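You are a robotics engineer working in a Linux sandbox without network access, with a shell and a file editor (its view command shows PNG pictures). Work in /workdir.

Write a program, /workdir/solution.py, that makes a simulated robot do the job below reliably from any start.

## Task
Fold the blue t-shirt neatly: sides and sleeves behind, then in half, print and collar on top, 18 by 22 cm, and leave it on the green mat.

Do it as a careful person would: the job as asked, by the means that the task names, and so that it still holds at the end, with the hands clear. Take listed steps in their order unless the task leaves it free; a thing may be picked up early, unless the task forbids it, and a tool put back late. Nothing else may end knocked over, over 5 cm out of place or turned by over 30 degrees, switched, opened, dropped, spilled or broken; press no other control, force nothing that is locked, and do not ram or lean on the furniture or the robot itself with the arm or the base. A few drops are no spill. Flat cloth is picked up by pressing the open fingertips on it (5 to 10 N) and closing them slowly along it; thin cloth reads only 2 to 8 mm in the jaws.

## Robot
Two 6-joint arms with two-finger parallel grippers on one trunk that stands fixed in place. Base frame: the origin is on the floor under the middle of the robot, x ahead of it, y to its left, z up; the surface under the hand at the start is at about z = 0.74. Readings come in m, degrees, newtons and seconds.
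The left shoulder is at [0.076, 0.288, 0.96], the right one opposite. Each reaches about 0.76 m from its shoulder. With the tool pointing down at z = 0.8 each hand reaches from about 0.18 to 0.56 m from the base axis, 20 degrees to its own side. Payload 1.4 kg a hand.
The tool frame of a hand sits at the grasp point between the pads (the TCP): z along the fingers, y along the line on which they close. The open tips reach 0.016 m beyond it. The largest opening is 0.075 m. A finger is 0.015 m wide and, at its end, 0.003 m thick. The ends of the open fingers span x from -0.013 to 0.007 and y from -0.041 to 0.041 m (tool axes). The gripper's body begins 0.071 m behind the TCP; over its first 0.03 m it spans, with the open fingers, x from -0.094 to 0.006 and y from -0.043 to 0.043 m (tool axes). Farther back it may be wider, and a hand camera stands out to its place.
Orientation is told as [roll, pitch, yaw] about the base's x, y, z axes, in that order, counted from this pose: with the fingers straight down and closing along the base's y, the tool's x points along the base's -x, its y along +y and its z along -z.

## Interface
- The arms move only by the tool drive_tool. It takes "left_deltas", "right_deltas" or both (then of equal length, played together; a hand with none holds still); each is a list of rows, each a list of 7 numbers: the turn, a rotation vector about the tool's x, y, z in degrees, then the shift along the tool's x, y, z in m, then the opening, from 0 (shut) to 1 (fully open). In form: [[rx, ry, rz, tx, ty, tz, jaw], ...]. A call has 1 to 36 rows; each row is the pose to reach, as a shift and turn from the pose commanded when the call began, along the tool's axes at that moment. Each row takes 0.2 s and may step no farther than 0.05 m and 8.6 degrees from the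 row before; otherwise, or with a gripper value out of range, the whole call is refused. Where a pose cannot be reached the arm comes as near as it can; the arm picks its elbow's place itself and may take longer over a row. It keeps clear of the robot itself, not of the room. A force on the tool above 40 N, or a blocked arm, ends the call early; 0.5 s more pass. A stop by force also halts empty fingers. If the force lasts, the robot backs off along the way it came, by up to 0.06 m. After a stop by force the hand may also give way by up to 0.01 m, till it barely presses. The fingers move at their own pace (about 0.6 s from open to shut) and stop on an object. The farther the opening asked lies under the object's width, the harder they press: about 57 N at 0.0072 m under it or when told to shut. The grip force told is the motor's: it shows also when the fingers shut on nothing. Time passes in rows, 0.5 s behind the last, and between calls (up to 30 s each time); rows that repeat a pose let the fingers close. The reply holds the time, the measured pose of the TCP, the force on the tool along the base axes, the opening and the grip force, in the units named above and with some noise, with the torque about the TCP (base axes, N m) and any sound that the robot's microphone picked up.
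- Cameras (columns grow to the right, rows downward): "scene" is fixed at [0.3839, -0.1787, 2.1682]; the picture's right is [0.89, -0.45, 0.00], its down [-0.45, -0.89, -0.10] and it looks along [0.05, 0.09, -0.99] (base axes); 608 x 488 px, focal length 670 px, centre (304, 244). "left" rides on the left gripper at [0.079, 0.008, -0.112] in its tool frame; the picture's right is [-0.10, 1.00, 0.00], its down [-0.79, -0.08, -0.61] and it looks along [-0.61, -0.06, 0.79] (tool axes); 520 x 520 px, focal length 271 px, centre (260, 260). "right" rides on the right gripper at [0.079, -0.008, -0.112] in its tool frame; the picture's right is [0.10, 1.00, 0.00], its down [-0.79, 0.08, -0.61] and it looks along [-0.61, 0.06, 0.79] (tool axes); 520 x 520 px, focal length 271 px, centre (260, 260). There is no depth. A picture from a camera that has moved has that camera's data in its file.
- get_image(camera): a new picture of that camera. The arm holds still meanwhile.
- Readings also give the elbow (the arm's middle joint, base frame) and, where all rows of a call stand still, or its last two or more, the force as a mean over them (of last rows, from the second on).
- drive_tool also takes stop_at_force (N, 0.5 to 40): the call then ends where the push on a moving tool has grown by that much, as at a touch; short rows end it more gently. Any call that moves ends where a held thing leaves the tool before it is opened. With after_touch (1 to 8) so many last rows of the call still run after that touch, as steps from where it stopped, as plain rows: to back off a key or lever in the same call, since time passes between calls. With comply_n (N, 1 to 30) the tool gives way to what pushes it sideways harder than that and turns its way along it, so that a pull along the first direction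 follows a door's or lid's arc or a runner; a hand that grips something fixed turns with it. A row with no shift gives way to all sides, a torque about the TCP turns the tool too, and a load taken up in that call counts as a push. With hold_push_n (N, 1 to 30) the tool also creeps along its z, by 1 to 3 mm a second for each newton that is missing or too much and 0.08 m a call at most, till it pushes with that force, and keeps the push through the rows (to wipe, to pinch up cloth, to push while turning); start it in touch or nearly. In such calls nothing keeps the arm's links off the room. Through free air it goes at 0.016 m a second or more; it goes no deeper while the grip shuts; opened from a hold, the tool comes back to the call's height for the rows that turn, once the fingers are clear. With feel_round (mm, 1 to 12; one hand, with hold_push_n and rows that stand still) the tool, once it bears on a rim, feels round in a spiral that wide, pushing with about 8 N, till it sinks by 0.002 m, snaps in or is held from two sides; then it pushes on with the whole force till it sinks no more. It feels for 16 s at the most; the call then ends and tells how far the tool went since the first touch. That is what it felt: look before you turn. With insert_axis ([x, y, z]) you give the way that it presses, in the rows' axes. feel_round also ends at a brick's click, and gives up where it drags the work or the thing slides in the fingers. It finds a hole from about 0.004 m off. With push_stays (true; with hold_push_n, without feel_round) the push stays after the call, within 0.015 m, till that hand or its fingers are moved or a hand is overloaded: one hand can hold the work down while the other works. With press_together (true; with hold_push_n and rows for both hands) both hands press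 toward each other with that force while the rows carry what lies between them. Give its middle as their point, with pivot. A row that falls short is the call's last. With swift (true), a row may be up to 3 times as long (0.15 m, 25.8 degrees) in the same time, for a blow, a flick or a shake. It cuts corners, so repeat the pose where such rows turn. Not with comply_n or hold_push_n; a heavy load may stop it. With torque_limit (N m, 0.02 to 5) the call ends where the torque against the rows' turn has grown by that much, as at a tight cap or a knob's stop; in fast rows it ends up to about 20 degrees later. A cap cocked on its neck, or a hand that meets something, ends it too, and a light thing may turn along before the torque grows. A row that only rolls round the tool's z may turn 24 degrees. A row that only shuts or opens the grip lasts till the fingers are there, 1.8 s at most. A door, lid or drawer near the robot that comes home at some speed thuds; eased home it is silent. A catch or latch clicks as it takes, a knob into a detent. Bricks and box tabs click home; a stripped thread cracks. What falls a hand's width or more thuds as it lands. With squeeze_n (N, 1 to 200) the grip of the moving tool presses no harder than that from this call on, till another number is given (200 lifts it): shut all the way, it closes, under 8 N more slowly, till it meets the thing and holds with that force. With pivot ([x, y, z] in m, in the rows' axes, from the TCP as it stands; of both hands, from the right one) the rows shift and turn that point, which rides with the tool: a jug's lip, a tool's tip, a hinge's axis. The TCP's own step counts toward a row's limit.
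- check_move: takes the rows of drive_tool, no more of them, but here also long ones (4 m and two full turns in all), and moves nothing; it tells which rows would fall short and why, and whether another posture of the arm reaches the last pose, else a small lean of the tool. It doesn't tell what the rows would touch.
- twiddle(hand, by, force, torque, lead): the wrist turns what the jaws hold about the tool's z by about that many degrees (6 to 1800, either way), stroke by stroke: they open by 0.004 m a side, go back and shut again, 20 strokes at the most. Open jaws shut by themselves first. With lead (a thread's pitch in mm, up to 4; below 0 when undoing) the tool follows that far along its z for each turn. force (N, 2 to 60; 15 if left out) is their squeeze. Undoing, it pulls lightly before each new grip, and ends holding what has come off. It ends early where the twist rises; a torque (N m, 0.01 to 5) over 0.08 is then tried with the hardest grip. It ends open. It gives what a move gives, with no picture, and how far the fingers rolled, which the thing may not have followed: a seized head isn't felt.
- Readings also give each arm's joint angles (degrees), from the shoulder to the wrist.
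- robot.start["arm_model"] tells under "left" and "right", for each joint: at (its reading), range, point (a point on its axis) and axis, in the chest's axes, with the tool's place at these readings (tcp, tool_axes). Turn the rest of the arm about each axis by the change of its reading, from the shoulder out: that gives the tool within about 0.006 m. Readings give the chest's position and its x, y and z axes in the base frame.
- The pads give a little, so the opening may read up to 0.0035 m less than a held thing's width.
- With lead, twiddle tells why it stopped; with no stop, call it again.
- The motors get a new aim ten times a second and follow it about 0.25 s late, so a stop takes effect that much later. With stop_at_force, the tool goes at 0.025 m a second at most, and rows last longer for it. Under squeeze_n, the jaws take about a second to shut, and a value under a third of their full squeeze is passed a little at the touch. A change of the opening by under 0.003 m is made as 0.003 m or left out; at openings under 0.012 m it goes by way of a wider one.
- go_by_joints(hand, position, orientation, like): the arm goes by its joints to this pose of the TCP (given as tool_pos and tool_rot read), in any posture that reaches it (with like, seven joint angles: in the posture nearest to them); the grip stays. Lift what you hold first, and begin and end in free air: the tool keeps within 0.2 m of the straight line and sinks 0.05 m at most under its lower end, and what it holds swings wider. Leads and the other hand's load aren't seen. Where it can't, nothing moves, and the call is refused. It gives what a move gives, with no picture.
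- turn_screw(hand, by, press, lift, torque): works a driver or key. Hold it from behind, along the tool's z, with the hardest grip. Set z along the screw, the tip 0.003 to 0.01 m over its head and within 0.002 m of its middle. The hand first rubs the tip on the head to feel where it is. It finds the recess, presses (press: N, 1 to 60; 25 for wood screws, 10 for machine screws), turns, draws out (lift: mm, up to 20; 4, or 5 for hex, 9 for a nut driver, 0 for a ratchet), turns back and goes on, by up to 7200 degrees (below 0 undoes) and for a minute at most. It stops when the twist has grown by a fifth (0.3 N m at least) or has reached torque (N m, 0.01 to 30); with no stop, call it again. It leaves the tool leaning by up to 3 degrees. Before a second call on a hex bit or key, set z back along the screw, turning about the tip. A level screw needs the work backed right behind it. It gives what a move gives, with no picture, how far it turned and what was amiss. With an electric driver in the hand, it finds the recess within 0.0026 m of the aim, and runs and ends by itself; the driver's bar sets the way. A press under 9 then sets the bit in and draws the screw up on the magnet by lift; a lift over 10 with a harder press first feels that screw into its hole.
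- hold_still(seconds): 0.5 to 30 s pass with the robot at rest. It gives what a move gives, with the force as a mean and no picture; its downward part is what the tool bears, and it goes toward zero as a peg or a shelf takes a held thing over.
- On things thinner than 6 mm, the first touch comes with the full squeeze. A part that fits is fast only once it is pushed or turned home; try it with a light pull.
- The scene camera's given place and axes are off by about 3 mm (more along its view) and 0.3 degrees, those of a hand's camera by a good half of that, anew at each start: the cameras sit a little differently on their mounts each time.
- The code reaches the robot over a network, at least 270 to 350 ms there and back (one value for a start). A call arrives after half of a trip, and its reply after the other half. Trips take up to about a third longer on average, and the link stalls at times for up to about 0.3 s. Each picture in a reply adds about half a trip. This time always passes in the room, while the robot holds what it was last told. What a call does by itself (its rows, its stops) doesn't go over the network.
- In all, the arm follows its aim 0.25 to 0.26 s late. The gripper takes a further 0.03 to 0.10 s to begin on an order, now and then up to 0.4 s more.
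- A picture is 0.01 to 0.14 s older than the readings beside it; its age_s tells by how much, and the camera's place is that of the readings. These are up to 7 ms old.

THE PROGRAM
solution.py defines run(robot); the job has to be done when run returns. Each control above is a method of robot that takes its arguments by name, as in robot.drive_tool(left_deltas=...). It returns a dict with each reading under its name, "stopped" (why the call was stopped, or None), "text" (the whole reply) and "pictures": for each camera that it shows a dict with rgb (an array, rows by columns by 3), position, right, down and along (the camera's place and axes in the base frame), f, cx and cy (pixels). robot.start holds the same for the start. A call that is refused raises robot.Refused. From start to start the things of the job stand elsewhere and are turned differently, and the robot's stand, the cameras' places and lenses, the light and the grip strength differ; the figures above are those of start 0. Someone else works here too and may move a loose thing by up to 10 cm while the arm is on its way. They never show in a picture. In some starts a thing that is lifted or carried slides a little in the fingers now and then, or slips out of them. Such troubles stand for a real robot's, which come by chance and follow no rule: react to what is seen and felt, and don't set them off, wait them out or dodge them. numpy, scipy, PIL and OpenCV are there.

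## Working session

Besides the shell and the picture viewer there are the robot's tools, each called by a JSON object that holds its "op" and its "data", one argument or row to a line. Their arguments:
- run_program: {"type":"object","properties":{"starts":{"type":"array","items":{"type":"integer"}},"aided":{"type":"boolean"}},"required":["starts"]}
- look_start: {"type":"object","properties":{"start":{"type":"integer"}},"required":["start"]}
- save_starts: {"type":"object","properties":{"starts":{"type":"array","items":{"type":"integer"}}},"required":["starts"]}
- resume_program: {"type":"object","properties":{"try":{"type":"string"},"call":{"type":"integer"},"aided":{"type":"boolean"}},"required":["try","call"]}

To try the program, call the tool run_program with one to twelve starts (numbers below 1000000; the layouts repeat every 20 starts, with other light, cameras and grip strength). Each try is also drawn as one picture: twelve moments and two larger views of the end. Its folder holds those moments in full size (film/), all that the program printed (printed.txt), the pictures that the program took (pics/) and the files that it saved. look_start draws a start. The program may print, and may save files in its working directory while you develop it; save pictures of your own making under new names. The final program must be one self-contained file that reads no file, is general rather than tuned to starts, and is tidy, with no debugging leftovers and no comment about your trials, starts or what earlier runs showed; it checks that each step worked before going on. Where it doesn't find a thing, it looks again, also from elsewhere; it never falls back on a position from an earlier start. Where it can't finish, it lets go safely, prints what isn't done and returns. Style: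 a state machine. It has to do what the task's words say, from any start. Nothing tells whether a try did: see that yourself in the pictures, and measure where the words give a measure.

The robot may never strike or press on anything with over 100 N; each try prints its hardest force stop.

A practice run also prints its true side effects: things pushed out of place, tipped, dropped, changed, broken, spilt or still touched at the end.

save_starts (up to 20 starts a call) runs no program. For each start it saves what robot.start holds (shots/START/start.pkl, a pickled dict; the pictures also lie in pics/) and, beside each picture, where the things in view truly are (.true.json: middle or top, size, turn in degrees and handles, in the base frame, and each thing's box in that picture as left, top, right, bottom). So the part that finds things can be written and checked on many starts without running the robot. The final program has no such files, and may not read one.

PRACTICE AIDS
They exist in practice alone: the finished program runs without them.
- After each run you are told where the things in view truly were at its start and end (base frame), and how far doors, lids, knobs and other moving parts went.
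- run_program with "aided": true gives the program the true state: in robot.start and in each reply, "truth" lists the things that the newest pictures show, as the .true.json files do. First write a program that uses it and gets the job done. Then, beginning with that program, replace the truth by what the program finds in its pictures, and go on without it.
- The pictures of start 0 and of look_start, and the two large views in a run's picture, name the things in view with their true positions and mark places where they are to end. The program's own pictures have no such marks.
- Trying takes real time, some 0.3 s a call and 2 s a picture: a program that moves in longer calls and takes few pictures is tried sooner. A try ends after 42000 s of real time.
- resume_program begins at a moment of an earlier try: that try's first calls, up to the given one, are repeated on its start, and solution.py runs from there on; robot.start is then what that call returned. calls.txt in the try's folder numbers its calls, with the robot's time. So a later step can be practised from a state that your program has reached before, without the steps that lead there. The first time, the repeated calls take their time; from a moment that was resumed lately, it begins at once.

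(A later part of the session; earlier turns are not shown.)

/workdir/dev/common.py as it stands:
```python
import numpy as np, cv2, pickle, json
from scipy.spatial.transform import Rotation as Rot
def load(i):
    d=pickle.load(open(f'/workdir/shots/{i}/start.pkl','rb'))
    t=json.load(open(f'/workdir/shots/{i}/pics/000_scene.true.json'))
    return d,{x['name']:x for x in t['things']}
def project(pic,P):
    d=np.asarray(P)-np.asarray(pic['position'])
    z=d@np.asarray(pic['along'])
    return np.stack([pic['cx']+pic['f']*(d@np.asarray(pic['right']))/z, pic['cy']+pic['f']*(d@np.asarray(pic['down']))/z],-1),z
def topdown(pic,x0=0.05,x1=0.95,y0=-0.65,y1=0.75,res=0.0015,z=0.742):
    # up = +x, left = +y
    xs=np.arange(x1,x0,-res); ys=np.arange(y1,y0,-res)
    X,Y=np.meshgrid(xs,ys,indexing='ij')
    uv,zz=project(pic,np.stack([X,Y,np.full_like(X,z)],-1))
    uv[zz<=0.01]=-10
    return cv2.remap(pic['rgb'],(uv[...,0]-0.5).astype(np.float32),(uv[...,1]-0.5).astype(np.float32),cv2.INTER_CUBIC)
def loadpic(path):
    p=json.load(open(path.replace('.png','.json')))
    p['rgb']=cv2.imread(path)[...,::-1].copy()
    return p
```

```bash
cd /workdir; cat dev/x6.py dev/devlog.py dev/build.sh dev/keys.py
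```

```text
LEANS=[0,6,-6,12,-12,18,-18,24,-24,30,-30,36,-36,42,-42]
class Job:
    def __init__(s,robot,P):
        s.robot=robot; s.P=P; s.arms=A=Arms(robot); s.L,s.R=A.hands
        v=View(robot.start['pictures']['scene']); m=v.mapped(v.blue)
        s.outline=SHIRT
        f=search(m,v.seen(),SHIRT,range(-180,180,5)); s.shirt,_=fit_outline(edge_points(v,v.blue_edge,m),f,lambda:SHIRT)
        g=largest_patch(v.mapped(v.green)); c,sz,a=cv2.minAreaRect(MAP_POINTS[g].astype(np.float32))
        s.mat,ms=fit_outline(edge_points(v,v.green_edge,g),Frame(c,a),lambda a,b:rectangle(sz[0]+a,sz[1]+b),(0.01,0.01))
        s.mat_outline=s.mat.world(rectangle(*(sz+ms)))
        for h in A.hands: LOG('cal',A.calibrate(h,A.view(h,robot.start['pictures'][h.name]),s.shirt.world(SHIRT),s.mat_outline),np.degrees(h.wrist_error))
    def look(s,outline_of=None,spread=(),park=True):
        if park: s.arms.park()
        v=View(s.robot.get_image(camera='scene')['pictures']['scene']); m=v.mapped(v.blue,0.747)
        fixed=s.outline; outline_of=outline_of or (lambda:fixed)
        f=search(m,v.seen(),outline_of(*[0]*len(spread)),s.shirt.angle+np.arange(-20,21,5))
        pts=edge_points(v,v.blue_edge,m,0.746)
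        s.shirt,x=fit_outline(pts,f,outline_of,spread); s.outline=outline_of(*x)
        d=distance_outside(s.shirt.local(pts),s.outline)
        LOG('LOOK',s.shirt.origin,s.shirt.angle,'sizes',x,'in',float(np.mean(abs(d)<0.005)),'out',float(d.max()),'inw',float(d.min()))
        return x
    def shift_seen(s,hand,frame,spot,z=CLOTH_Z):
        v=s.arms.view(hand); pts=frame.local(v.on_table(v.blue_edge,z)[0]); pts=pts[np.linalg.norm(pts-spot,axis=1)<0.09]
        if len(pts)<15: LOG('  few points',len(pts)); return frame
        x=robust_fit(lambda x:distance_outside(pts-x,s.outline)/0.0015,np.array([0.015,0.015]))
        LOG('  seen',hand.name,x,len(pts),float(np.mean(abs(distance_outside(pts-x,s.outline))<0.003)))
        return Frame(frame.world(x),frame.angle)
    def plan_pinch(s,spots,frames,leans=None,room=0.04):
        opt={}
        for h,(e,n,depth) in spots.items():
            f=frames[h]; out=heading(f.angle+n); G=depth+0.013
            ps=[]
            for p in h.postures([f.world(e)+out*(G/2-depth)],[f.angle+n],(90,-90),leans[h] if leans else LEANS,G):
                if leans and p[0][LEAN]@f.u*e[0]>0: continue
                p[0][LEAN]-=out*s.P['bias']; ps.append(p)
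            opt[h]=ps
        c=choose(opt,room)
        return c and {h:p[0] for h,p in c.items()}
    def pinch(s,spots,leans=None,room=0.04,z=CLOTH_Z):
        A=s.arms; frames={h:s.shirt for h in spots}
        T=s.plan_pinch(spots,frames,leans,room)
        if not T: raise Trouble('no posture')
        LOG('PINCH',*T.values()); A.hover(T)
        for h in spots:
            frames[h]=s.shift_seen(h,s.shirt,spots[h][0],z); T[h][XY]+=frames[h].origin-s.shirt.origin; T[h][Z]=TABLE_Z+0.001
        F0={h:h.force for h in spots}
        A.press(T,s.P['push']); depths={}
        for h,(e,n,depth) in spots.items():
            f=s.shift_seen(h,frames[h],e,z); out=heading(f.angle+n); m=h.measured
            depths[h]=(f.world(e)-m[XY])@out+h.gap/2
            LOG('  pressed',h.name,'z',float(m[Z]),'dF',h.force-F0[h],'depth',float(depths[h]),'along',float((m[XY]-f.world(e))@heading(f.angle+n+90)),'lean',m[LEAN],'want',T[h][LEAN])
        A.move({h:[changed(h.aim,GAP,h.aim[GAP]*(1-t))-np.r_[0,0,0.0015*t,0,0,0,0] for t in np.arange(1,7)/6] for h in spots},settle=1,hold_push_n=s.P['push'])
        for h in spots: LOG('  closed',h.name,float(h.gap),h.measured); A.view(h)
        print('gaps',[h.gap for h in spots],np.round(list(depths.values()),3))
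        s.held={h:changed(changed(T[h],XY,h.measured[XY]),GAP,0) for h in spots}
        A.rise(spots,0.008,s.P['push']); LOG('  risen',*[h.measured[:3] for h in spots],*[h.gap for h in spots])
        if min(h.gap for h in spots)<0.0008: print('EMPTY')
        return depths
    def release(s,hands):
        A=s.arms
        for h in hands: A.view(h)
        A.move({h:[changed(h.aim,GAP,0.03)] for h in hands}); A.move({h:[changed(h.aim,Z,h.aim[Z]+0.05)] for h in hands},step=0.025)
    def side_spots(s,side):
        n=0 if side>0 else 180
        return {s.L:(np.array([side*0.256,s.P['v']]),n,s.P['tipdepth']),s.R:(np.array([side*0.1655,0.018]),n,s.P['depth'])}
    def fold_side(s,side,w):
        spots=s.side_spots(side); depths=s.pinch(spots); out=side*s.shirt.u; paths={}
        for h,(e,n,_) in spots.items():
            L=abs(e[0])-depths[h]-w[h]; D=2*L-{s.L:0.05,s.R:0.007}[h]; p0=s.held[h]
            paths[h]=[]
            for t in np.arange(2,13)/12:
                p=p0.copy(); p[XY]-=out*D*(1-np.cos(np.pi*t))/2; zend=0.025
                p[Z]=TABLE_Z+0.006+(0.85*L*np.sin(np.pi*t) if t<0.5 else zend+(0.85*L-zend)*np.sin(np.pi*t))
                p[LEAN]=p0[LEAN]*(1-t)+out*10*t
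                paths[h].append(p)
            LOG('  arc',h.name,'L',float(L),'D',float(D))
        s.arms.move(paths,step=0.03,settle=1); s.release(spots)
    def slide(s,contacts,goal,z=0.745,gap=0.05,turns=(0,90,-90,180,45,-45,135,-135)):
        A=s.arms; f=s.shirt; mid=np.mean(list(contacts.values()),0); turn=wrap(goal.angle-f.angle)
        F=[Frame.through(mid,f.world(mid)*(1-t)+goal.world(mid)*t,f.angle+turn*t) for t in np.linspace(0,1,7)]
        plan=choose({h:list(itertools.islice(h.postures([g.world(c) for g in F],[g.angle for g in F],turns,LEANS,gap),8)) for h,c in contacts.items()})
        if not plan: raise Trouble('no slide posture')
        LOG('SLIDE',*[p[k] for p in plan.values() for k in (0,-1)])
        A.hover({h:p[0] for h,p in plan.items()}); F0={h:h.force for h in plan}
        push=s.P['slide']; A.press({h:changed(p[0],Z,z) for h,p in plan.items()},push)
        zs={h:h.aim[Z]+push*h.give(h.aim[XY]) for h in plan}
        for h in plan: LOG('  pressed',h.name,float(h.measured[Z]),'dF',h.force-F0[h])
        A.move({h:[changed(q,Z,zs[h]-push*h.give(q[XY])) for q in p[1:]] for h,p in plan.items()},step=0.013,settle=1,hold_push_n=push)
        for k in range(2):
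            err={h:p[-1][XY]-h.measured[XY] for h,p in plan.items()}; LOG('  lag',*err.values())
            if max(map(np.linalg.norm,err.values()))<0.006: break
            A.move({h:[changed(h.aim,XY,h.aim[XY]+err[h])] for h in plan},step=0.013,settle=1,hold_push_n=push)
        for h in plan: A.view(h)
        A.rise(plan,0.05,push)
        s.shirt=goal
    def sides(s):
        L,R=s.L,s.R; mat_left=s.mat_outline[:,1].max()
        if not s.plan_pinch(s.side_spots(-1),{h:s.shirt for h in (L,R)}):
            s.slide({L:(0.06,0.33),R:(0.02,0.035)},Frame((0.495,max(mat_left+0.04,-0.08)),0),z=0.743); s.look(park=False)
        s.fold_side(-1,{L:0.09,R:0.09})
        a,b=s.look(lambda a,b:folded_in(SHIRT,-1,0.09+a,0.09+b),(0.015,0.015)); print('near',round(0.09+a,3),round(0.09+b,3))
        for k in range(2):
            s.slide({L:(-0.045,0.36),R:(-0.045,0.05)},Frame((0.315,max(mat_left+0.04,-0.08)),1),gap=0.03,turns=(90,-90)); s.look(park=False)
            if s.plan_pinch(s.side_spots(1),{h:s.shirt for h in (L,R)}): break
        s.fold_side(1,{L:0.09-np.clip(b,-0.01,0.01),R:0.09-np.clip(a,-0.01,0.01)})
        s.strip=lambda a,b:folded_in(folded_in(SHIRT,-1,0.09+a,0.09+b),1,0.09+a,0.09+b)
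        a,b=s.look(s.strip,(0.015,0.015)); print('strip',round(0.18+2*a,3),round(0.18+2*b,3)); s.half=0.09+b
    def half_fold(s):
        L,R,A,P=s.L,s.R,s.arms,s.P; mat_left=s.mat_outline[:,1].max(); yc=max(0.0,mat_left+0.1)
        if P['way']=='far': s.slide({L:(0,0.36),R:(0,0.09)},Frame((0.16 if P['toe']>15 else 0.145,yc),-90),z=0.748); sides={L:-1,R:1}
        else: s.slide({L:(0,0.37),R:(0,0.13)},Frame((0.685,yc),90),z=0.748); sides={L:1,R:-1}
        a,b=s.look(s.strip,(0.015,0.015)); w=0.09+b; f=s.shirt
        u=w-0.02; v=np.interp(u,[0.054,0.076,0.152],[0.447,0.431,0.402])
        spots={h:(np.array([k*u,v]),90-k*P['toe'],P['sdepth']) for h,k in sides.items()}
        lean=[28,-28,32,-32,36,-36,40,-40,44,-44]
        depths=s.pinch(spots,{h:lean for h in spots},room=0.02,z=0.745)
        vc=v-np.mean(list(depths.values())); H=P['H']
        pull=P['pull'] if P['way']=='far' else 0.0
        mid=np.mean([p[XY] for p in s.held.values()],0)
        def at(back,z,t): return {h:[changed(changed(changed(p,XY,p[XY]-f.v*back),Z,TABLE_Z+z),LEAN,p[LEAN]+f.v*P['roll']*t)] for h,p in s.held.items()}
        def go(pts,step=0.025):
            W=[at(*p) for p in pts]; A.move({h:[w[h][0] for w in W] for h in spots},step=step,settle=1)
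        Lh=vc-0.218; D=2*Lh-0.03
        if P['arc']=='place':
            go([(0,0.2,0.5)],0.02); s.robot.get_image(camera='scene'); A.view(L); A.view(R)
            pull=0.14; go([(D-pull-(D-pull)*np.cos(t*np.pi/2)**1.0+0 if False else (D-pull)*np.sin(t*np.pi/2),0.04+0.16*np.cos(t*np.pi/2),0.5+t/2) for t in np.arange(1,9)/8])
        else:
            if pull: go([(-pull,0.02,0)],0.015)
            pts=[(-pull+D*(1-np.cos(np.pi*t))/2,(0.02+(H-0.02)*np.sin(np.pi*t)) if t<0.5 else (0.04+(H-0.04)*np.sin(np.pi*t)),t) for t in np.arange(1,17)/16]
            go(pts[:9]); s.robot.get_image(camera='scene'); A.view(L); A.view(R); go(pts[9:])
        s.release(spots); s.package()
    def package(s):
        s.arms.park(); v=View(s.robot.get_image(camera='scene')['pictures']['scene']); m=largest_patch(v.mapped(v.blue,0.752))
        c,sz,a=cv2.minAreaRect(MAP_POINTS[m].astype(np.float32)); k=round(wrap(s.shirt.angle-a)/90); sz=sz[::-1] if k%2 else sz
        s.shirt=Frame(c,a+90*k); s.outline=rectangle(*sz); LOG('PACKAGE',np.array(c),s.shirt.angle,np.array(sz),float(m.sum()*4e-6/np.prod(sz)))
        print('package',np.round(sz,3),round(m.sum()*4e-6/np.prod(sz),2),getattr(s.robot,'truth',None) and s.robot.truth['top_z'])
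    def to_mat(s):
        f=s.shirt; R,L,A=s.R,s.L,s.arms; goal=Frame(s.mat.origin,f.angle); lead=f.local(f.origin+[0,-1]); lead=np.round(lead)
        if s.P['carry']=='slide': s.slide({R:lead*0.045},goal,z=0.752,gap=0.07,turns=(0,180))
        elif s.P['carry']=='slidemid': s.slide({R:lead*0.01},goal,z=0.752,gap=0.07,turns=(0,180))
        else:
            e=lead*abs(s.outline[0]); spots={R:(e,bearing(lead),0.03)}
            s.pinch(spots,z=0.748); p=s.held[R]; q=changed(p,XY,p[XY]+goal.origin-f.origin); z=TABLE_Z+0.022
            A.move({R:[changed(changed(p,XY,p[XY]*0.9+q[XY]*0.1),Z,z),changed(q,Z,z),changed(q,Z,z-0.008)]},step=0.015,settle=1); s.release(spots)
        s.package()
VARIANTS={
 0:dict(bias=2,depth=0.022,way='far',toe=20,sdepth=0.03,arc='arc',H=0.15,pull=0.07,roll=25,carry='slide'),
 1:dict(bias=5,depth=0.022,way='far',toe=20,sdepth=0.03,arc='arc',H=0.08,pull=0.07,roll=25,carry='drag'),
 2:dict(bias=2,depth=0.016,way='far',toe=20,sdepth=0.03,arc='place',H=0.15,pull=0,roll=25,carry='slide'),
 3:dict(bias=5,depth=0.016,way='far',toe=10,sdepth=0.022,arc='arc',H=0.15,pull=0.07,roll=25,carry='slidemid'),
 4:dict(bias=4,depth=0.022,way='far',toe=10,sdepth=0.022,arc='arc',H=0.11,pull=0.07,roll=10,carry='drag'),
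 6:dict(bias=4,depth=0.028,way='far',toe=20,sdepth=0.038,arc='arc',H=0.11,pull=0.07,roll=25,carry='slide'),
 7:dict(bias=4,depth=0.016,way='near',toe=10,sdepth=0.03,arc='arc',H=0.12,pull=0,roll=0,carry='slide'),
 14:dict(bias=4,depth=0.022,way='far',toe=20,sdepth=0.022,arc='place',H=0.15,pull=0,roll=10,carry='drag'),
 16:dict(bias=0,depth=0.022,way='far',toe=20,sdepth=0.016,arc='arc',H=0.13,pull=0.07,roll=0,carry='slide'),
 17:dict(bias=4,depth=0.019,way='far',toe=20,sdepth=0.03,arc='arc',H=0.18,pull=0.07,roll=25,carry='slide'),
}
for n,(k,v) in enumerate(VARIANTS.items()):
    v.update(bias=(2,2,0,4,2)[n%5],depth=(0.018,0.022)[n%2],tipdepth=(0.016,0.02,0.013)[n%3],v=(0.337,0.342)[n//5],push=(5,5,7)[n%3],slide=(2,3.5)[n%2])
def run(robot):
    k=min(KEYS,key=lambda i:np.abs(np.array(KEYS[i])-robot.start['left_tool_pos']).sum())
    j=Job(Spy(robot),VARIANTS[k])
    try:
        j.sides(); j.half_fold(); j.to_mat()
    except Trouble as e:
        print('TROUBLE',e); LOG('TROUBLE',e)
        for k in range(3):
            try: j.arms.move({h:[changed(h.aim,GAP,0.03)] for h in j.arms.hands}); j.package(); break
            except Trouble: pass

# ---- development hooks
import time as _time
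_log=open('log.txt','w')
def LOG(*a):
    _log.write(' '.join(np.array2string(np.asarray(x,float),precision=3,suppress_small=True,separator=',',max_line_width=999).replace(' ','') if isinstance(x,(np.ndarray,tuple)) else (f'{x:.4g}' if isinstance(x,float) else str(x)) for x in a)+'\n'); _log.flush()
class Spy:
    def __init__(s,robot): s.robot=robot; s.start=robot.start; s.n=0; s.truth=None; s.Refused=robot.Refused; s.t=0
    def __getattr__(s,name):
        def f(**kw):
            r=getattr(s.robot,name)(**kw); s.n+=1
            if name=='drive_tool':
                s.t=r['time_s']
                LOG(f"   #{s.n} t={r['time_s']} rows={len(kw.get('left_deltas') or kw.get('right_deltas'))}",*[f"{h[0]}:{r[h+'_tool_pos']}{r[h+'_tool_rot']} F{r[h+'_contact_force']} g{r[h+'_finger_gap']}".replace(', ',',') for h in ('left','right') if h+'_deltas' in kw],r['stopped'] or '',*[l for l in r['text'].split('\n') if 'reach' in l or 'sound' in l or 'heard' in l])
            elif name=='get_image':
                t=r.get('truth'); t=t.get('things',t) if isinstance(t,dict) else t
                for x in t or []:
                    if 'neck' in x: s.truth=x
                x=s.truth
                LOG(f"   #{s.n} pic {kw['camera']}",*([str([x['own_corners'],x['neck'],x['top_z'],x['lies_open']]).replace(' ','')] if x and kw['camera']=='scene' else []))
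            return r
        return f
#!/bin/bash
cd /workdir; cat src/a_geometry.py src/b_vision.py src/c_motion.py dev/devlog.py dev/keys.py "$@" > solution.py
KEYS={0: [0.3236, 0.0806, 0.9552], 1: [0.317, 0.103, 0.9537], 2: [0.2765, 0.1865, 1.0221], 3: [0.3146, 0.1083, 0.9534], 4: [0.2557, 0.0934, 1.0079], 5: [0.3373, 0.2041, 0.9532], 6: [0.2949, 0.1549, 1.0215], 7: [0.3265, 0.0795, 0.9526], 8: [0.3319, 0.2069, 0.9754], 9: [0.3189, 0.095, 0.9538], 10: [0.2972, 0.1521, 0.9784], 11: [0.3228, 0.0914, 0.9535], 12: [0.2594, 0.0825, 1.0156], 13: [0.3232, 0.2199, 0.9526], 14: [0.3491, 0.1899, 0.9531], 15: [0.3507, 0.1817, 0.9527], 16: [0.3227, 0.0829, 0.9542], 17: [0.2781, 0.1848, 1.0123], 18: [0.3555, 0.1703, 0.9534], 19: [0.3185, 0.096, 0.9541]}
```

```bash
cd /workdir; for s in 0 1 2 3 4 6 14 16 17; do echo "=== $s"; cat runs/007_start$s/printed.txt | head -12; grep -n -B4 -m1 TROUBLE runs/007_start$s/log.txt | cut -c1-330; done
```

```text
=== 0
gaps [0.0031, 0.002] [0.017 0.02 ]
near 0.092 0.105
gaps [0.002, 0.0016] [0.018 0.016]
strip 0.185 0.197
TROUBLE stopped in row 3 (left hand): the arm was blocked (forearm on the other arm); the commanded pose is now the measured one
88-  lag [-0.03,-0.009] [0.003,0.011]
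89-   #51 t=115.3 rows=4 l:[0.5248,0.0183,0.7685][6.7,8.2,-129.8] F[12.6,-1.1,2.9] g0.0511 r:[0.2443,-0.009,0.7614][-0.4,3.3,42.6] F[-7.3,-11.3,4.1] g0.0503 
90-  lag [-0.005,-0.017] [0.004,0.008]
91-   #52 t=117.2 rows=3 l:[0.5368,0.0199,0.7828][8.5,7.1,-127.1] F[0.6,2.9,0.4] g0.0511 r:[0.2435,-0.0111,0.7624][-0.4,5.0,42.4] F[-1.2,-1.1,0.7] g0.0503 stopped in row 3 (left hand): the arm was blocked (forearm on the other arm); the commanded pose is now the measured one
92:TROUBLE stopped in row 3 (left hand): the arm was blocked (forearm on the other arm); the commanded pose is now the measured one
=== 1
gaps [0.002, 0.0021] [0.019 0.024]
near 0.101 0.102
gaps [0.002, 0.0023] [0.019 0.022]
strip 0.19 0.191
TROUBLE a hand could not reach its pose
package [0.196 0.436] 0.94 0.762
106-   #62 pic right
107-  seen right [-0.004,0.009] 141 0.7943
108-  pressed right z 0.7535 dF [2.,-0.9,7.6] depth 0.03012 along 0.003476 lean [9.216,29.766] want [6.394,27.333]
109-   #63 t=138.2 rows=7 l:[0.5935,0.065,0.7627][0.3,-33.1,-68.7] F[-6.6,3.3,9.3] g0.0192 r:[0.6012,-0.0543,0.7652][2.2,-32.8,68.0] F[-2.2,-2.8,8.5] g0.0215  right hand out of reach, approached as far as the arm can: row 3 (row 3: the arm is stretched; short by 0.0 m and 0.0 degrees)
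110:TROUBLE a hand could not reach its pose
=== 2
gaps [0.0, 0.0] [0.012 0.011]
EMPTY
near 0.16 0.164
gaps [0.0011, 0.0018] [0.014 0.017]
strip 0.245 0.264
TROUBLE stopped in row 3 (left hand): the arm was blocked (forearm on the other arm); the commanded pose is now the measured one
package [0.445 0.342] 0.74 0.766
104-  lag [-0.022,-0.008] [0.004,0.004]
105-   #61 t=128.1 rows=3 l:[0.5254,0.0569,0.7632][0.8,6.7,-131.0] F[-0.6,11.5,4.2] g0.049 r:[0.244,0.0281,0.7618][-1.5,5.4,51.4] F[-7.9,-13.8,7.1] g0.0495 
106-  lag [-0.005,-0.022] [0.004,0.003]
107-   #62 t=130.1 rows=3 l:[0.5447,0.0533,0.7832][4.2,6.9,-127.5] F[6.7,-2.8,0.5] g0.049 r:[0.243,0.0269,0.7626][-0.9,6.4,51.2] F[-0.7,-1.0,0.2] g0.0497 stopped in row 3 (left hand): the arm was blocked (forearm on the other arm); the commanded pose is now the measured one
108:TROUBLE stopped in row 3 (left hand): the arm was blocked (forearm on the other arm); the commanded pose is now the measured one
=== 3
gaps [0.0019, 0.0023] [0.016 0.024]
near 0.095 0.091
gaps [0.0015, 0.0023] [0.014 0.024]
strip 0.188 0.188
TROUBLE stopped in row 5 (left hand): the force on the tool passed its limit at 40 N (the readings are from after the stop); the commanded pose is now the measured one
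package [0.193 0.446] 0.93 0.772
101-  seen left [0.005,-0.004] 216 0.3333
102-   #60 pic right
103-  seen right [-0.002,0.001] 119 0.8992
104-   #61 t=121.9 rows=7 l:[0.5763,0.0771,0.7624][-6.7,-33.9,-77.8] F[0.7,0.2,0.6] g0.0346 r:[0.5796,-0.0816,0.7664][1.0,-28.6,81.9] F[-0.9,-0.3,1.3] g0.0365 stopped in row 5 (left hand): the force on the tool passed its limit at 40 N (the readings are from after the stop); the commanded pose is now the measured one
105:TROUBLE stopped in row 5 (left hand): the force on the tool passed its limit at 40 N (the readings are from after the stop); the commanded pose is now the measured one
=== 4
gaps [0.0017, 0.0019] [0.021 0.017]
near 0.089 0.102
gaps [0.0013, 0.0] [0.016 0.018]
EMPTY
strip 0.211 0.19
TROUBLE stopped in row 3 (left hand): the arm was blocked (arm near the other arm); the commanded pose is now the measured one
89-  lag [-0.002,0.003] [0.001,0.002]
90-   #51 pic left
91-   #52 pic right
92-   #53 t=111.5 rows=4 l:[0.5065,0.0064,0.7676][-1.2,-18.1,-90.7] F[-8.4,5.0,0.1] g0.0511 r:[0.2341,-0.0046,0.7643][-0.1,15.5,43.8] F[-2.9,-4.7,0.7] g0.05 stopped in row 3 (left hand): the arm was blocked (arm near the other arm); the commanded pose is now the measured one
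93:TROUBLE stopped in row 3 (left hand): the arm was blocked (arm near the other arm); the commanded pose is now the measured one
=== 6
gaps [0.0, 0.0023] [0.011 0.023]
EMPTY
near 0.097 0.136
gaps [0.0, 0.0] [0.009 0.018]
EMPTY
strip 0.267 0.325
TROUBLE a hand could not reach its pose
91-   #52 t=114.3 rows=2 l:[0.5184,0.034,0.7549][0.5,-19.6,0.1] F[6.9,-1.9,5.5] g0.0478 r:[0.2493,0.0377,0.7601][0.1,-0.5,45.4] F[2.8,3.7,7.3] g0.0505 
92-   #53 pic left
93-   #54 pic right
94-   #55 t=117.1 rows=5 l:[0.5202,0.035,0.7589][0.9,-14.8,-0.6] F[-7.1,3.4,1.8] g0.05 r:[0.2489,0.0398,0.7612][0.0,0.0,45.2] F[-0.2,-0.4,1.4] g0.0494  right hand out of reach, approached as far as the arm can: row 2 (row 2: the arm would meet the other arm; short by 0.004 m and 0.0 degrees)
95:TROUBLE a hand could not reach its pose
=== 14
gaps [0.0009, 0.0] [0.021 0.019]
EMPTY
near 0.129 0.095
gaps [0.0018, 0.0025] [0.021 0.022]
strip 0.219 0.197
TROUBLE stopped in row 1 (left hand): the arm was blocked (forearm on the other arm); the commanded pose is now the measured one
106-  lag [-0.002,-0.005] [-0.001,-0.]
107-   #62 pic left
108-   #63 pic right
109-   #64 t=134.8 rows=5 l:[0.5263,0.0486,0.7649][4.8,1.7,-129.6] F[-1.2,0.2,0.8] g0.0483 r:[0.248,0.0366,0.7603][0.6,-0.2,47.9] F[-0.7,0.5,0.3] g0.0506 stopped in row 1 (left hand): the arm was blocked (forearm on the other arm); the commanded pose is now the measured one
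110:TROUBLE stopped in row 1 (left hand): the arm was blocked (forearm on the other arm); the commanded pose is now the measured one
=== 16
gaps [0.0, 0.0018] [0.013 0.016]
EMPTY
near 0.072 0.126
gaps [0.0016, 0.0018] [0.015 0.016]
TROUBLE stopped in row 3 (left hand): the held thing left the tool; the commanded pose is now the measured one
package [0.402 0.434] 0.72 0.771
82-  risen [0.567,0.269,0.742] [0.48,-0.06,0.746] 0.0016 0.0013
83-  arc left L 0.1612 D 0.2724
84-  arc right L 0.04919 D 0.09138
85-   #47 t=92.7 rows=23 l:[0.5526,0.2667,0.799][4.2,0.7,91.5] F[-0.9,0.6,0.5] g0.0 r:[0.4727,-0.0673,0.7631][5.6,1.2,92.3] F[1.2,0.1,0.0] g0.0013 stopped in row 3 (left hand): the held thing left the tool; the commanded pose is now the measured one
86:TROUBLE stopped in row 3 (left hand): the held thing left the tool; the commanded pose is now the measured one
=== 17
TROUBLE a hand could not reach its pose
package [0.499 0.437] 0.68 0.752
17-   #10 pic scene [[[0.678,0.001,0.742],[0.353,-0.022,0.742],[0.244,0.32,0.742],[0.74,0.341,0.741]],[0.491,0.416,0.742],0.752,1.0]
18-LOOK [0.514,-0.007] 2.403 sizes [] in 0.4804 out 0.01191 inw -0.1197
19-PINCH [0.245,0.324,0.743,-87.597,1.998,0.084,0.029] [0.352,0.004,0.743,92.403,1.998,0.084,0.035]
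20-   #11 t=22.3 rows=29 l:[0.5584,0.3073,0.8449][-0.3,1.0,95.7] F[10.3,2.1,-1.6] g0.05 r:[0.5215,0.021,0.8235][1.5,-29.6,92.1] F[4.3,1.4,-2.9] g0.05  right hand out of reach, approached as far as the arm can: row 2 (row 2: the arm can't take that pose from this posture; short by 0.011 m and 0.0 degrees)
21:TROUBLE a hand could not reach its pose
```

```bash
cd /workdir; cat runs/007_start7/log.txt | cut -c1-260 | tail -75; cat shots/0/pics/*scene.true.json 2>/dev/null | head -80; ls shots/0 shots/0/pics
```

```text
  arc left L 0.158 D 0.266
  arc right L 0.06082 D 0.1146
   #49 t=92.9 rows=22 l:[0.3044,0.2517,0.7791][-9.7,-0.4,91.5] F[-0.3,0.7,1.0] g0.0016 r:[0.3711,-0.063,0.7697][-9.1,-2.2,92.7] F[3.8,2.6,-1.9] g0.0014 
   #50 pic left
   #51 pic right
   #52 t=95.1 rows=1 l:[0.304,0.2515,0.7787][-9.6,-0.4,91.5] F[-1.6,0.7,1.8] g0.0297 r:[0.3711,-0.0632,0.7696][-9.1,-2.2,92.7] F[2.8,1.7,-1.4] g0.0304 
   #53 t=96.5 rows=3 l:[0.2989,0.2514,0.8228][-8.7,-0.4,91.4] F[-0.5,0.3,-3.0] g0.0297 r:[0.3694,-0.0662,0.8161][-9.2,-1.9,92.7] F[0.2,-1.5,-2.3] g0.0304 
   #54 t=102.3 rows=25 l:[0.1983,0.5264,0.9647][0.7,0.0,45.1] F[-1.3,-4.5,-1.8] g0.0386 r:[0.1995,-0.5253,0.9628][0.9,-2.2,-44.1] F[-2.5,6.9,-3.0] g0.0393 
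   #55 pic scene [[[0.379,-0.084,0.755],[0.309,-0.083,0.756],[0.374,0.257,0.751],[0.283,0.248,0.763]],[0.334,0.343,0.742],0.763,0.56]
LOOK [0.333,-0.083] 1.976 sizes [0.005,0.008] in 0.9677 out 0.004259 inw -0.00871
SLIDE [0.32,0.287,0.743,-88.024,0.,-0.,0.05] [0.315,0.,0.743,-0.,0.,-0.,0.05] [0.328,0.047,0.743,-43.024,17.546,-16.375,0.05] [0.555,0.,0.743,45.,16.971,16.971,0.05]
   #56 t=108.4 rows=23 l:[0.323,0.2907,0.7854][0.1,0.2,-87.3] F[-0.7,0.6,2.5] g0.0506 r:[0.3234,0.0567,0.7836][2.1,-21.5,-42.9] F[1.2,-0.1,2.6] g0.0483 
   #57 t=111.0 rows=6 l:[0.3187,0.2895,0.7606][-0.5,0.9,-88.5] F[-2.8,2.1,2.8] g0.0476 r:[0.3212,0.0531,0.761][0.8,-22.1,-42.9] F[0.6,-0.4,4.4] g0.0483 
   #58 t=113.4 rows=5 l:[0.3193,0.2898,0.7597][-0.4,1.0,-88.4] F[0.8,0.3,5.3] g0.0506 r:[0.3225,0.0529,0.7603][1.0,-22.1,-43.0] F[-0.4,-1.3,5.5] g0.0483 
  pressed left 0.7437 dF [1.5,-0.3,2.8]
  pressed right 0.7469 dF [-1.6,-1.2,2.9]
   #59 t=120.0 rows=29 l:[0.3121,0.0045,0.7614][1.1,0.0,0.0] F[-3.3,4.8,4.4] g0.0504 r:[0.5558,0.0023,0.7631][0.6,-28.6,46.4] F[-8.5,-2.8,3.6] g0.0483 
  lag [-0.,-0.005] [-0.008,-0.009]
   #60 t=121.2 rows=2 l:[0.3131,-0.0003,0.7614][1.0,-0.1,0.0] F[-2.5,4.9,5.0] g0.0504 r:[0.5556,0.002,0.7631][0.7,-30.2,46.6] F[6.3,6.0,4.5] g0.0483 
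  lag [-0.001,0.] [-0.008,-0.009]
   #61 t=122.5 rows=2 l:[0.313,-0.0005,0.7613][1.0,-0.1,0.0] F[-0.5,3.4,5.2] g0.0504 r:[0.5545,-0.0019,0.7629][0.5,-31.8,46.9] F[5.3,5.5,5.2] g0.0483 
   #62 pic left
   #63 pic right
   #64 t=125.4 rows=5 l:[0.3113,0.0026,0.8042][1.5,0.5,0.0] F[1.2,-1.3,-2.0] g0.0506 r:[0.5578,-0.0004,0.7971][1.5,-25.7,46.1] F[6.7,4.3,0.1] g0.0483 
   #65 t=130.1 rows=19 l:[0.1979,0.5278,0.978][1.3,0.1,45.1] F[1.5,-1.3,-1.4] g0.0414 r:[0.2016,-0.5241,0.9742][1.2,-2.3,-44.2] F[-0.2,2.6,-1.0] g0.0393 
   #66 pic scene [[[0.692,0.04,0.755],[0.686,-0.032,0.755],[0.349,0.059,0.748],[0.353,-0.034,0.761]],[0.263,0.024,0.742],0.761,0.56]
LOOK [0.686,0.01] 87.73 sizes [0.007,0.007] in 1 out 0.001741 inw -0.003996
PINCH [0.267,0.101,0.743,-102.274,-3.998,-27.785,0.043] [0.261,-0.049,0.743,97.726,-1.782,28.015,0.043]
   #67 t=136.5 rows=25 l:[0.2722,0.1119,0.7938][2.5,-27.0,-102.0] F[0.7,-0.3,3.1] g0.0414 r:[0.2704,-0.0562,0.7917][-4.0,-30.4,99.9] F[0.0,-0.9,2.8] g0.0423 
   #68 pic left
  seen left [-0.012,-0.007] 94 0.8298
   #69 pic right
  seen right [0.008,-0.002] 102 0.9608
   #70 t=139.7 rows=7 l:[0.2796,0.0948,0.7578][3.9,-28.5,-103.8] F[-3.9,2.8,10.4] g0.0414 r:[0.2677,-0.0454,0.7618][-4.9,-31.0,101.6] F[-1.1,-4.7,15.4] g0.0423 
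   #71 t=141.5 rows=5 l:[0.2796,0.0947,0.7578][3.9,-28.5,-103.9] F[-2.8,3.6,9.1] g0.0414 r:[0.2681,-0.0459,0.762][-4.9,-31.0,101.5] F[0.1,-1.6,11.6] g0.0423 
   #72 pic left
  seen left [-0.,-0.011] 104 0.6154
  pressed left z 0.7453 dF [-3.5,3.9,6.] depth 0.02378 along 0.005453 lean [-2.907,-29.359] want [-3.998,-27.785]
   #73 pic right
  seen right [0.006,-0.006] 111 0.8829
  pressed right z 0.7494 dF [0.1,-0.7,8.8] depth 0.02806 along 0.0004556 lean [-0.939,28.927] want [-1.782,28.015]
   #74 t=150.5 rows=7 l:[0.2875,0.0875,0.7585][5.8,-29.5,-105.0] F[-1.9,1.9,9.6] g0.0016 r:[0.2764,-0.0376,0.7632][-8.1,-32.7,103.5] F[-2.4,-3.6,10.8] g0.0018 
  closed left 0.0016 [0.286,0.077,0.746,-103.877,-1.778,-30.723,0.002]
   #75 pic left
  closed right 0.0018 [0.276,-0.027,0.751,99.402,0.956,31.174,0.002]
   #76 pic right
   #77 t=152.8 rows=3 l:[0.2857,0.0893,0.7629][0.7,-27.6,-102.6] F[0.2,0.4,-1.5] g0.0016 r:[0.2798,-0.0366,0.7672][-2.9,-30.0,100.7] F[-1.5,-1.7,0.4] g0.0018 
  risen [0.284,0.079,0.75] [0.279,-0.027,0.754] 0.0016 0.0018
   #78 t=156.8 rows=16 l:[0.4907,0.0784,0.8716][2.1,-26.9,-102.3] F[-10.5,3.1,-1.3] g0.0016 r:[0.4854,-0.0434,0.8705][-4.8,-30.1,100.5] F[-6.9,-2.0,-1.4] g0.0018 
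   #79 pic scene [[[0.69,0.039,0.756],[0.684,-0.033,0.755],[0.475,0.06,0.779],[0.465,-0.03,0.753]],[0.457,0.017,0.845],0.872,0.37]
   #80 pic left
   #81 pic right
   #82 t=161.3 rows=11 l:[0.6256,0.0721,0.7945][18.9,-29.4,-107.2] F[4.4,-2.5,2.0] g0.0016 r:[0.6203,-0.0475,0.7932][-16.8,-32.3,104.5] F[-8.9,-3.4,1.7] g0.0018 
   #83 pic left
   #84 pic right
   #85 t=163.8 rows=1 l:[0.6257,0.0723,0.7945][18.8,-29.4,-107.1] F[-7.2,2.6,0.1] g0.0297 r:[0.6208,-0.0482,0.7935][-16.8,-32.4,104.5] F[-2.6,-0.5,1.5] g0.0299 
   #86 t=165.6 rows=3 l:[0.6243,0.0737,0.8287][19.2,-29.5,-107.2] F[2.7,-0.8,-1.4] g0.0297 r:[0.619,-0.0502,0.8269][-17.4,-32.6,104.7] F[7.5,4.7,-1.5] g0.0299 
   #87 t=171.8 rows=27 l:[0.1982,0.5253,0.9732][0.7,0.1,45.1] F[-1.8,-4.4,-2.7] g0.0386 r:[0.2029,-0.5248,0.9719][1.4,-2.5,-44.1] F[0.2,1.3,-1.1] g0.0389 
   #88 pic scene [[[0.69,0.041,0.756],[0.684,-0.035,0.755],[0.573,0.056,0.754],[0.531,-0.023,0.745]],[0.643,-0.001,0.746],0.781,0.3]
PACKAGE [0.57,0.013] 85.6 [0.199,0.229] 0.855
SLIDE [0.567,-0.032,0.743,85.601,2.301,29.912,0.07] [0.538,-0.343,0.743,85.601,2.301,29.912,0.07]
   #89 t=177.8 rows=23 r:[0.5762,-0.0436,0.7936][-2.9,-32.2,87.6] F[3.8,0.2,2.3] g0.0706 
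   #90 t=180.0 rows=7 r:[0.5679,-0.0418,0.7682][-1.9,-32.9,87.7] F[7.6,1.4,5.2] g0.0706 
   #91 t=181.8 rows=5 r:[0.568,-0.0416,0.7682][-1.9,-33.0,87.8] F[7.2,1.6,5.9] g0.0706 
  pressed right 0.756 dF [3.4,1.4,3.6]
   #92 t=188.9 rows=31 r:[0.5678,-0.2729,0.7629][-9.3,-42.2,93.2] F[-3.3,8.9,10.9] g0.0695 
  lag [-0.032,-0.083]
   #93 t=191.3 rows=8 r:[0.5512,-0.3496,0.7635][-12.8,-43.7,94.0] F[4.2,10.1,11.5] g0.0692 
  lag [-0.016,-0.007]
   #94 t=192.7 rows=3 r:[0.5434,-0.3632,0.7649][-15.4,-42.3,96.0] F[8.6,8.0,12.5] g0.069 
   #95 pic right
   #96 t=195.9 rows=9 r:[0.547,-0.3353,0.7665][-1.4,-30.9,86.7] F[-4.2,0.8,-1.6] g0.0695 
   #97 t=201.7 rows=25 r:[0.2052,-0.4987,0.9753][1.4,-1.9,-43.9] F[-0.8,3.2,-3.9] g0.0396 
   #98 pic scene [[[0.678,-0.053,0.756],[0.68,-0.157,0.763],[0.576,-0.097,0.757],[0.542,-0.157,0.747]],[0.644,-0.156,0.755],0.786,0.31]
PACKAGE [0.569,-0.126] 99.46 [0.231,0.232] 0.7908
{"time_s": 0.0, "things": [{"name": "green mat", "top": [0.55, -0.302, 0.743], "size": [0.28, 0.32], "yaw": -90.0}, {"name": "blue t-shirt", "centre": [0.493, 0.213, 0.742], "corners": [[0.766, 0.257, 0.743], [0.279, 0.39, 0.743], [0.271, 0.033, 0.742], [0.593, -0.054, 0.742]], "top_z": 0.748, "own_corners": [[0.593, -0.054, 0.742], [0.271, 0.033, 0.742], [0.279, 0.39, 0.743], [0.766, 0.257, 0.743]], "lies_open": 1.0, "neck": [0.546, 0.408, 0.742], "box": [142, 25, 374, 244]}]}shots/0:
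pics
start.pkl

shots/0/pics:
000_left.json
000_left.png
000_left.true.json
000_right.json
000_right.png
000_right.true.json
000_scene.json
000_scene.png
000_scene.true.json
```

```bash
cd /workdir; cat dev/td.py dev/pic.py dev/mont.py; ls runs/007_start7 runs/007_start7/pics | head -80
```

```text
import sys; sys.path.insert(0,'/workdir/dev')
from common import *
def tds(files,out,cols=3,box=(0.15,0.85,-0.2,0.6),res=0.00125,z=0.745):
    o=[]
    for f in files:
        im=topdown(loadpic(f),*box,res,z).copy()
        for x in np.arange(np.ceil(box[0]*10)/10,box[1],0.1):
            r=int((box[1]-x)/res); cv2.line(im,(0,r),(10,r),(255,0,0),1); cv2.putText(im,'%.1f'%x,(12,r+4),0,0.4,(255,0,0))
        for y in np.arange(np.ceil(box[2]*10)/10,box[3],0.1):
            c=int((box[3]-y)/res); cv2.line(im,(c,0),(c,10),(255,0,0),1); cv2.putText(im,'%.1f'%y,(c-8,22),0,0.4,(255,0,0))
        cv2.putText(im,f.replace('runs/','').replace('pics/',''),(40,im.shape[0]-6),0,0.5,(255,255,0))
        o.append(im)
    while len(o)%cols: o.append(np.zeros_like(o[0]))
    cv2.imwrite(out,np.vstack([np.hstack(o[k:k+cols]) for k in range(0,len(o),cols)])[...,::-1])
if __name__=='__main__':
    box=tuple(map(float,sys.argv[3].split(',')))
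    tds(sys.argv[4:],sys.argv[1],int(sys.argv[2]),box[:4],box[4])
"""file of the picture taken in call n of a run (call numbers as in log.txt)"""
import glob,re
def pics(run):
    out={}; n=0
    by={c:sorted(glob.glob(f'{run}/pics/*_{c}.png'))[1:] for c in ('left','right','scene')}
    L=open(run+'/log.txt').read().split('\n'); res=[]
    for k,l in enumerate(L):
        m=re.match(r' *#(\d+) pic (\w+)',l)
        if m and by[m[2]]: res.append((int(m[1]),m[2],by[m[2]].pop(0),L[k-1],L[k+1]))
    return res
import sys,cv2,numpy as np
def mont(files,out,cols=3,size=None):
    ims=[cv2.imread(f) for f in files]
    H=max(i.shape[0] for i in ims); W=max(i.shape[1] for i in ims)
    o=[]
    for f,i in zip(files,ims):
        c=np.zeros((H,W,3),np.uint8); c[:i.shape[0],:i.shape[1]]=i
        if size: c=cv2.resize(c,None,fx=size,fy=size,interpolation=cv2.INTER_AREA)
        cv2.putText(c,'/'.join(f.split('/')[-3:])[-34:],(3,14),0,0.45,(0,0,255),1); o.append(c)
    while len(o)%cols: o.append(np.zeros_like(o[0]))
    cv2.imwrite(out,np.vstack([np.hstack(o[k:k+cols]) for k in range(0,len(o),cols)]))
if __name__=='__main__':
    mont(sys.argv[4:],sys.argv[1],int(sys.argv[2]),float(sys.argv[3]))
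runs/007_start7:
calls.txt
film
film.png
log.txt
pics
printed.txt
solution.py

runs/007_start7/pics:
000_left.json
000_left.png
000_right.json
000_right.png
000_scene.json
000_scene.png
009_left.json
009_left.png
010_right.json
010_right.png
013_scene.json
013_scene.png
016_left.json
016_left.png
017_right.json
017_right.png
021_left.json
021_left.png
022_right.json
022_right.png
024_left.json
024_left.png
026_right.json
026_right.png
030_left.json
030_left.png
031_right.json
031_right.png
036_scene.json
036_scene.png
044_left.json
044_left.png
045_right.json
045_right.png
047_scene.json
047_scene.png
049_left.json
049_left.png
050_right.json
050_right.png
054_left.json
054_left.png
055_right.json
055_right.png
058_left.json
058_left.png
059_right.json
059_right.png
063_left.json
063_left.png
064_right.json
064_right.png
069_scene.json
069_scene.png
078_left.json
078_left.png
079_right.json
079_right.png
083_scene.json
083_scene.png
085_left.json
085_left.png
086_right.json
086_right.png
090_left.json
090_left.png
091_right.json
091_right.png
094_left.json
094_left.png
```

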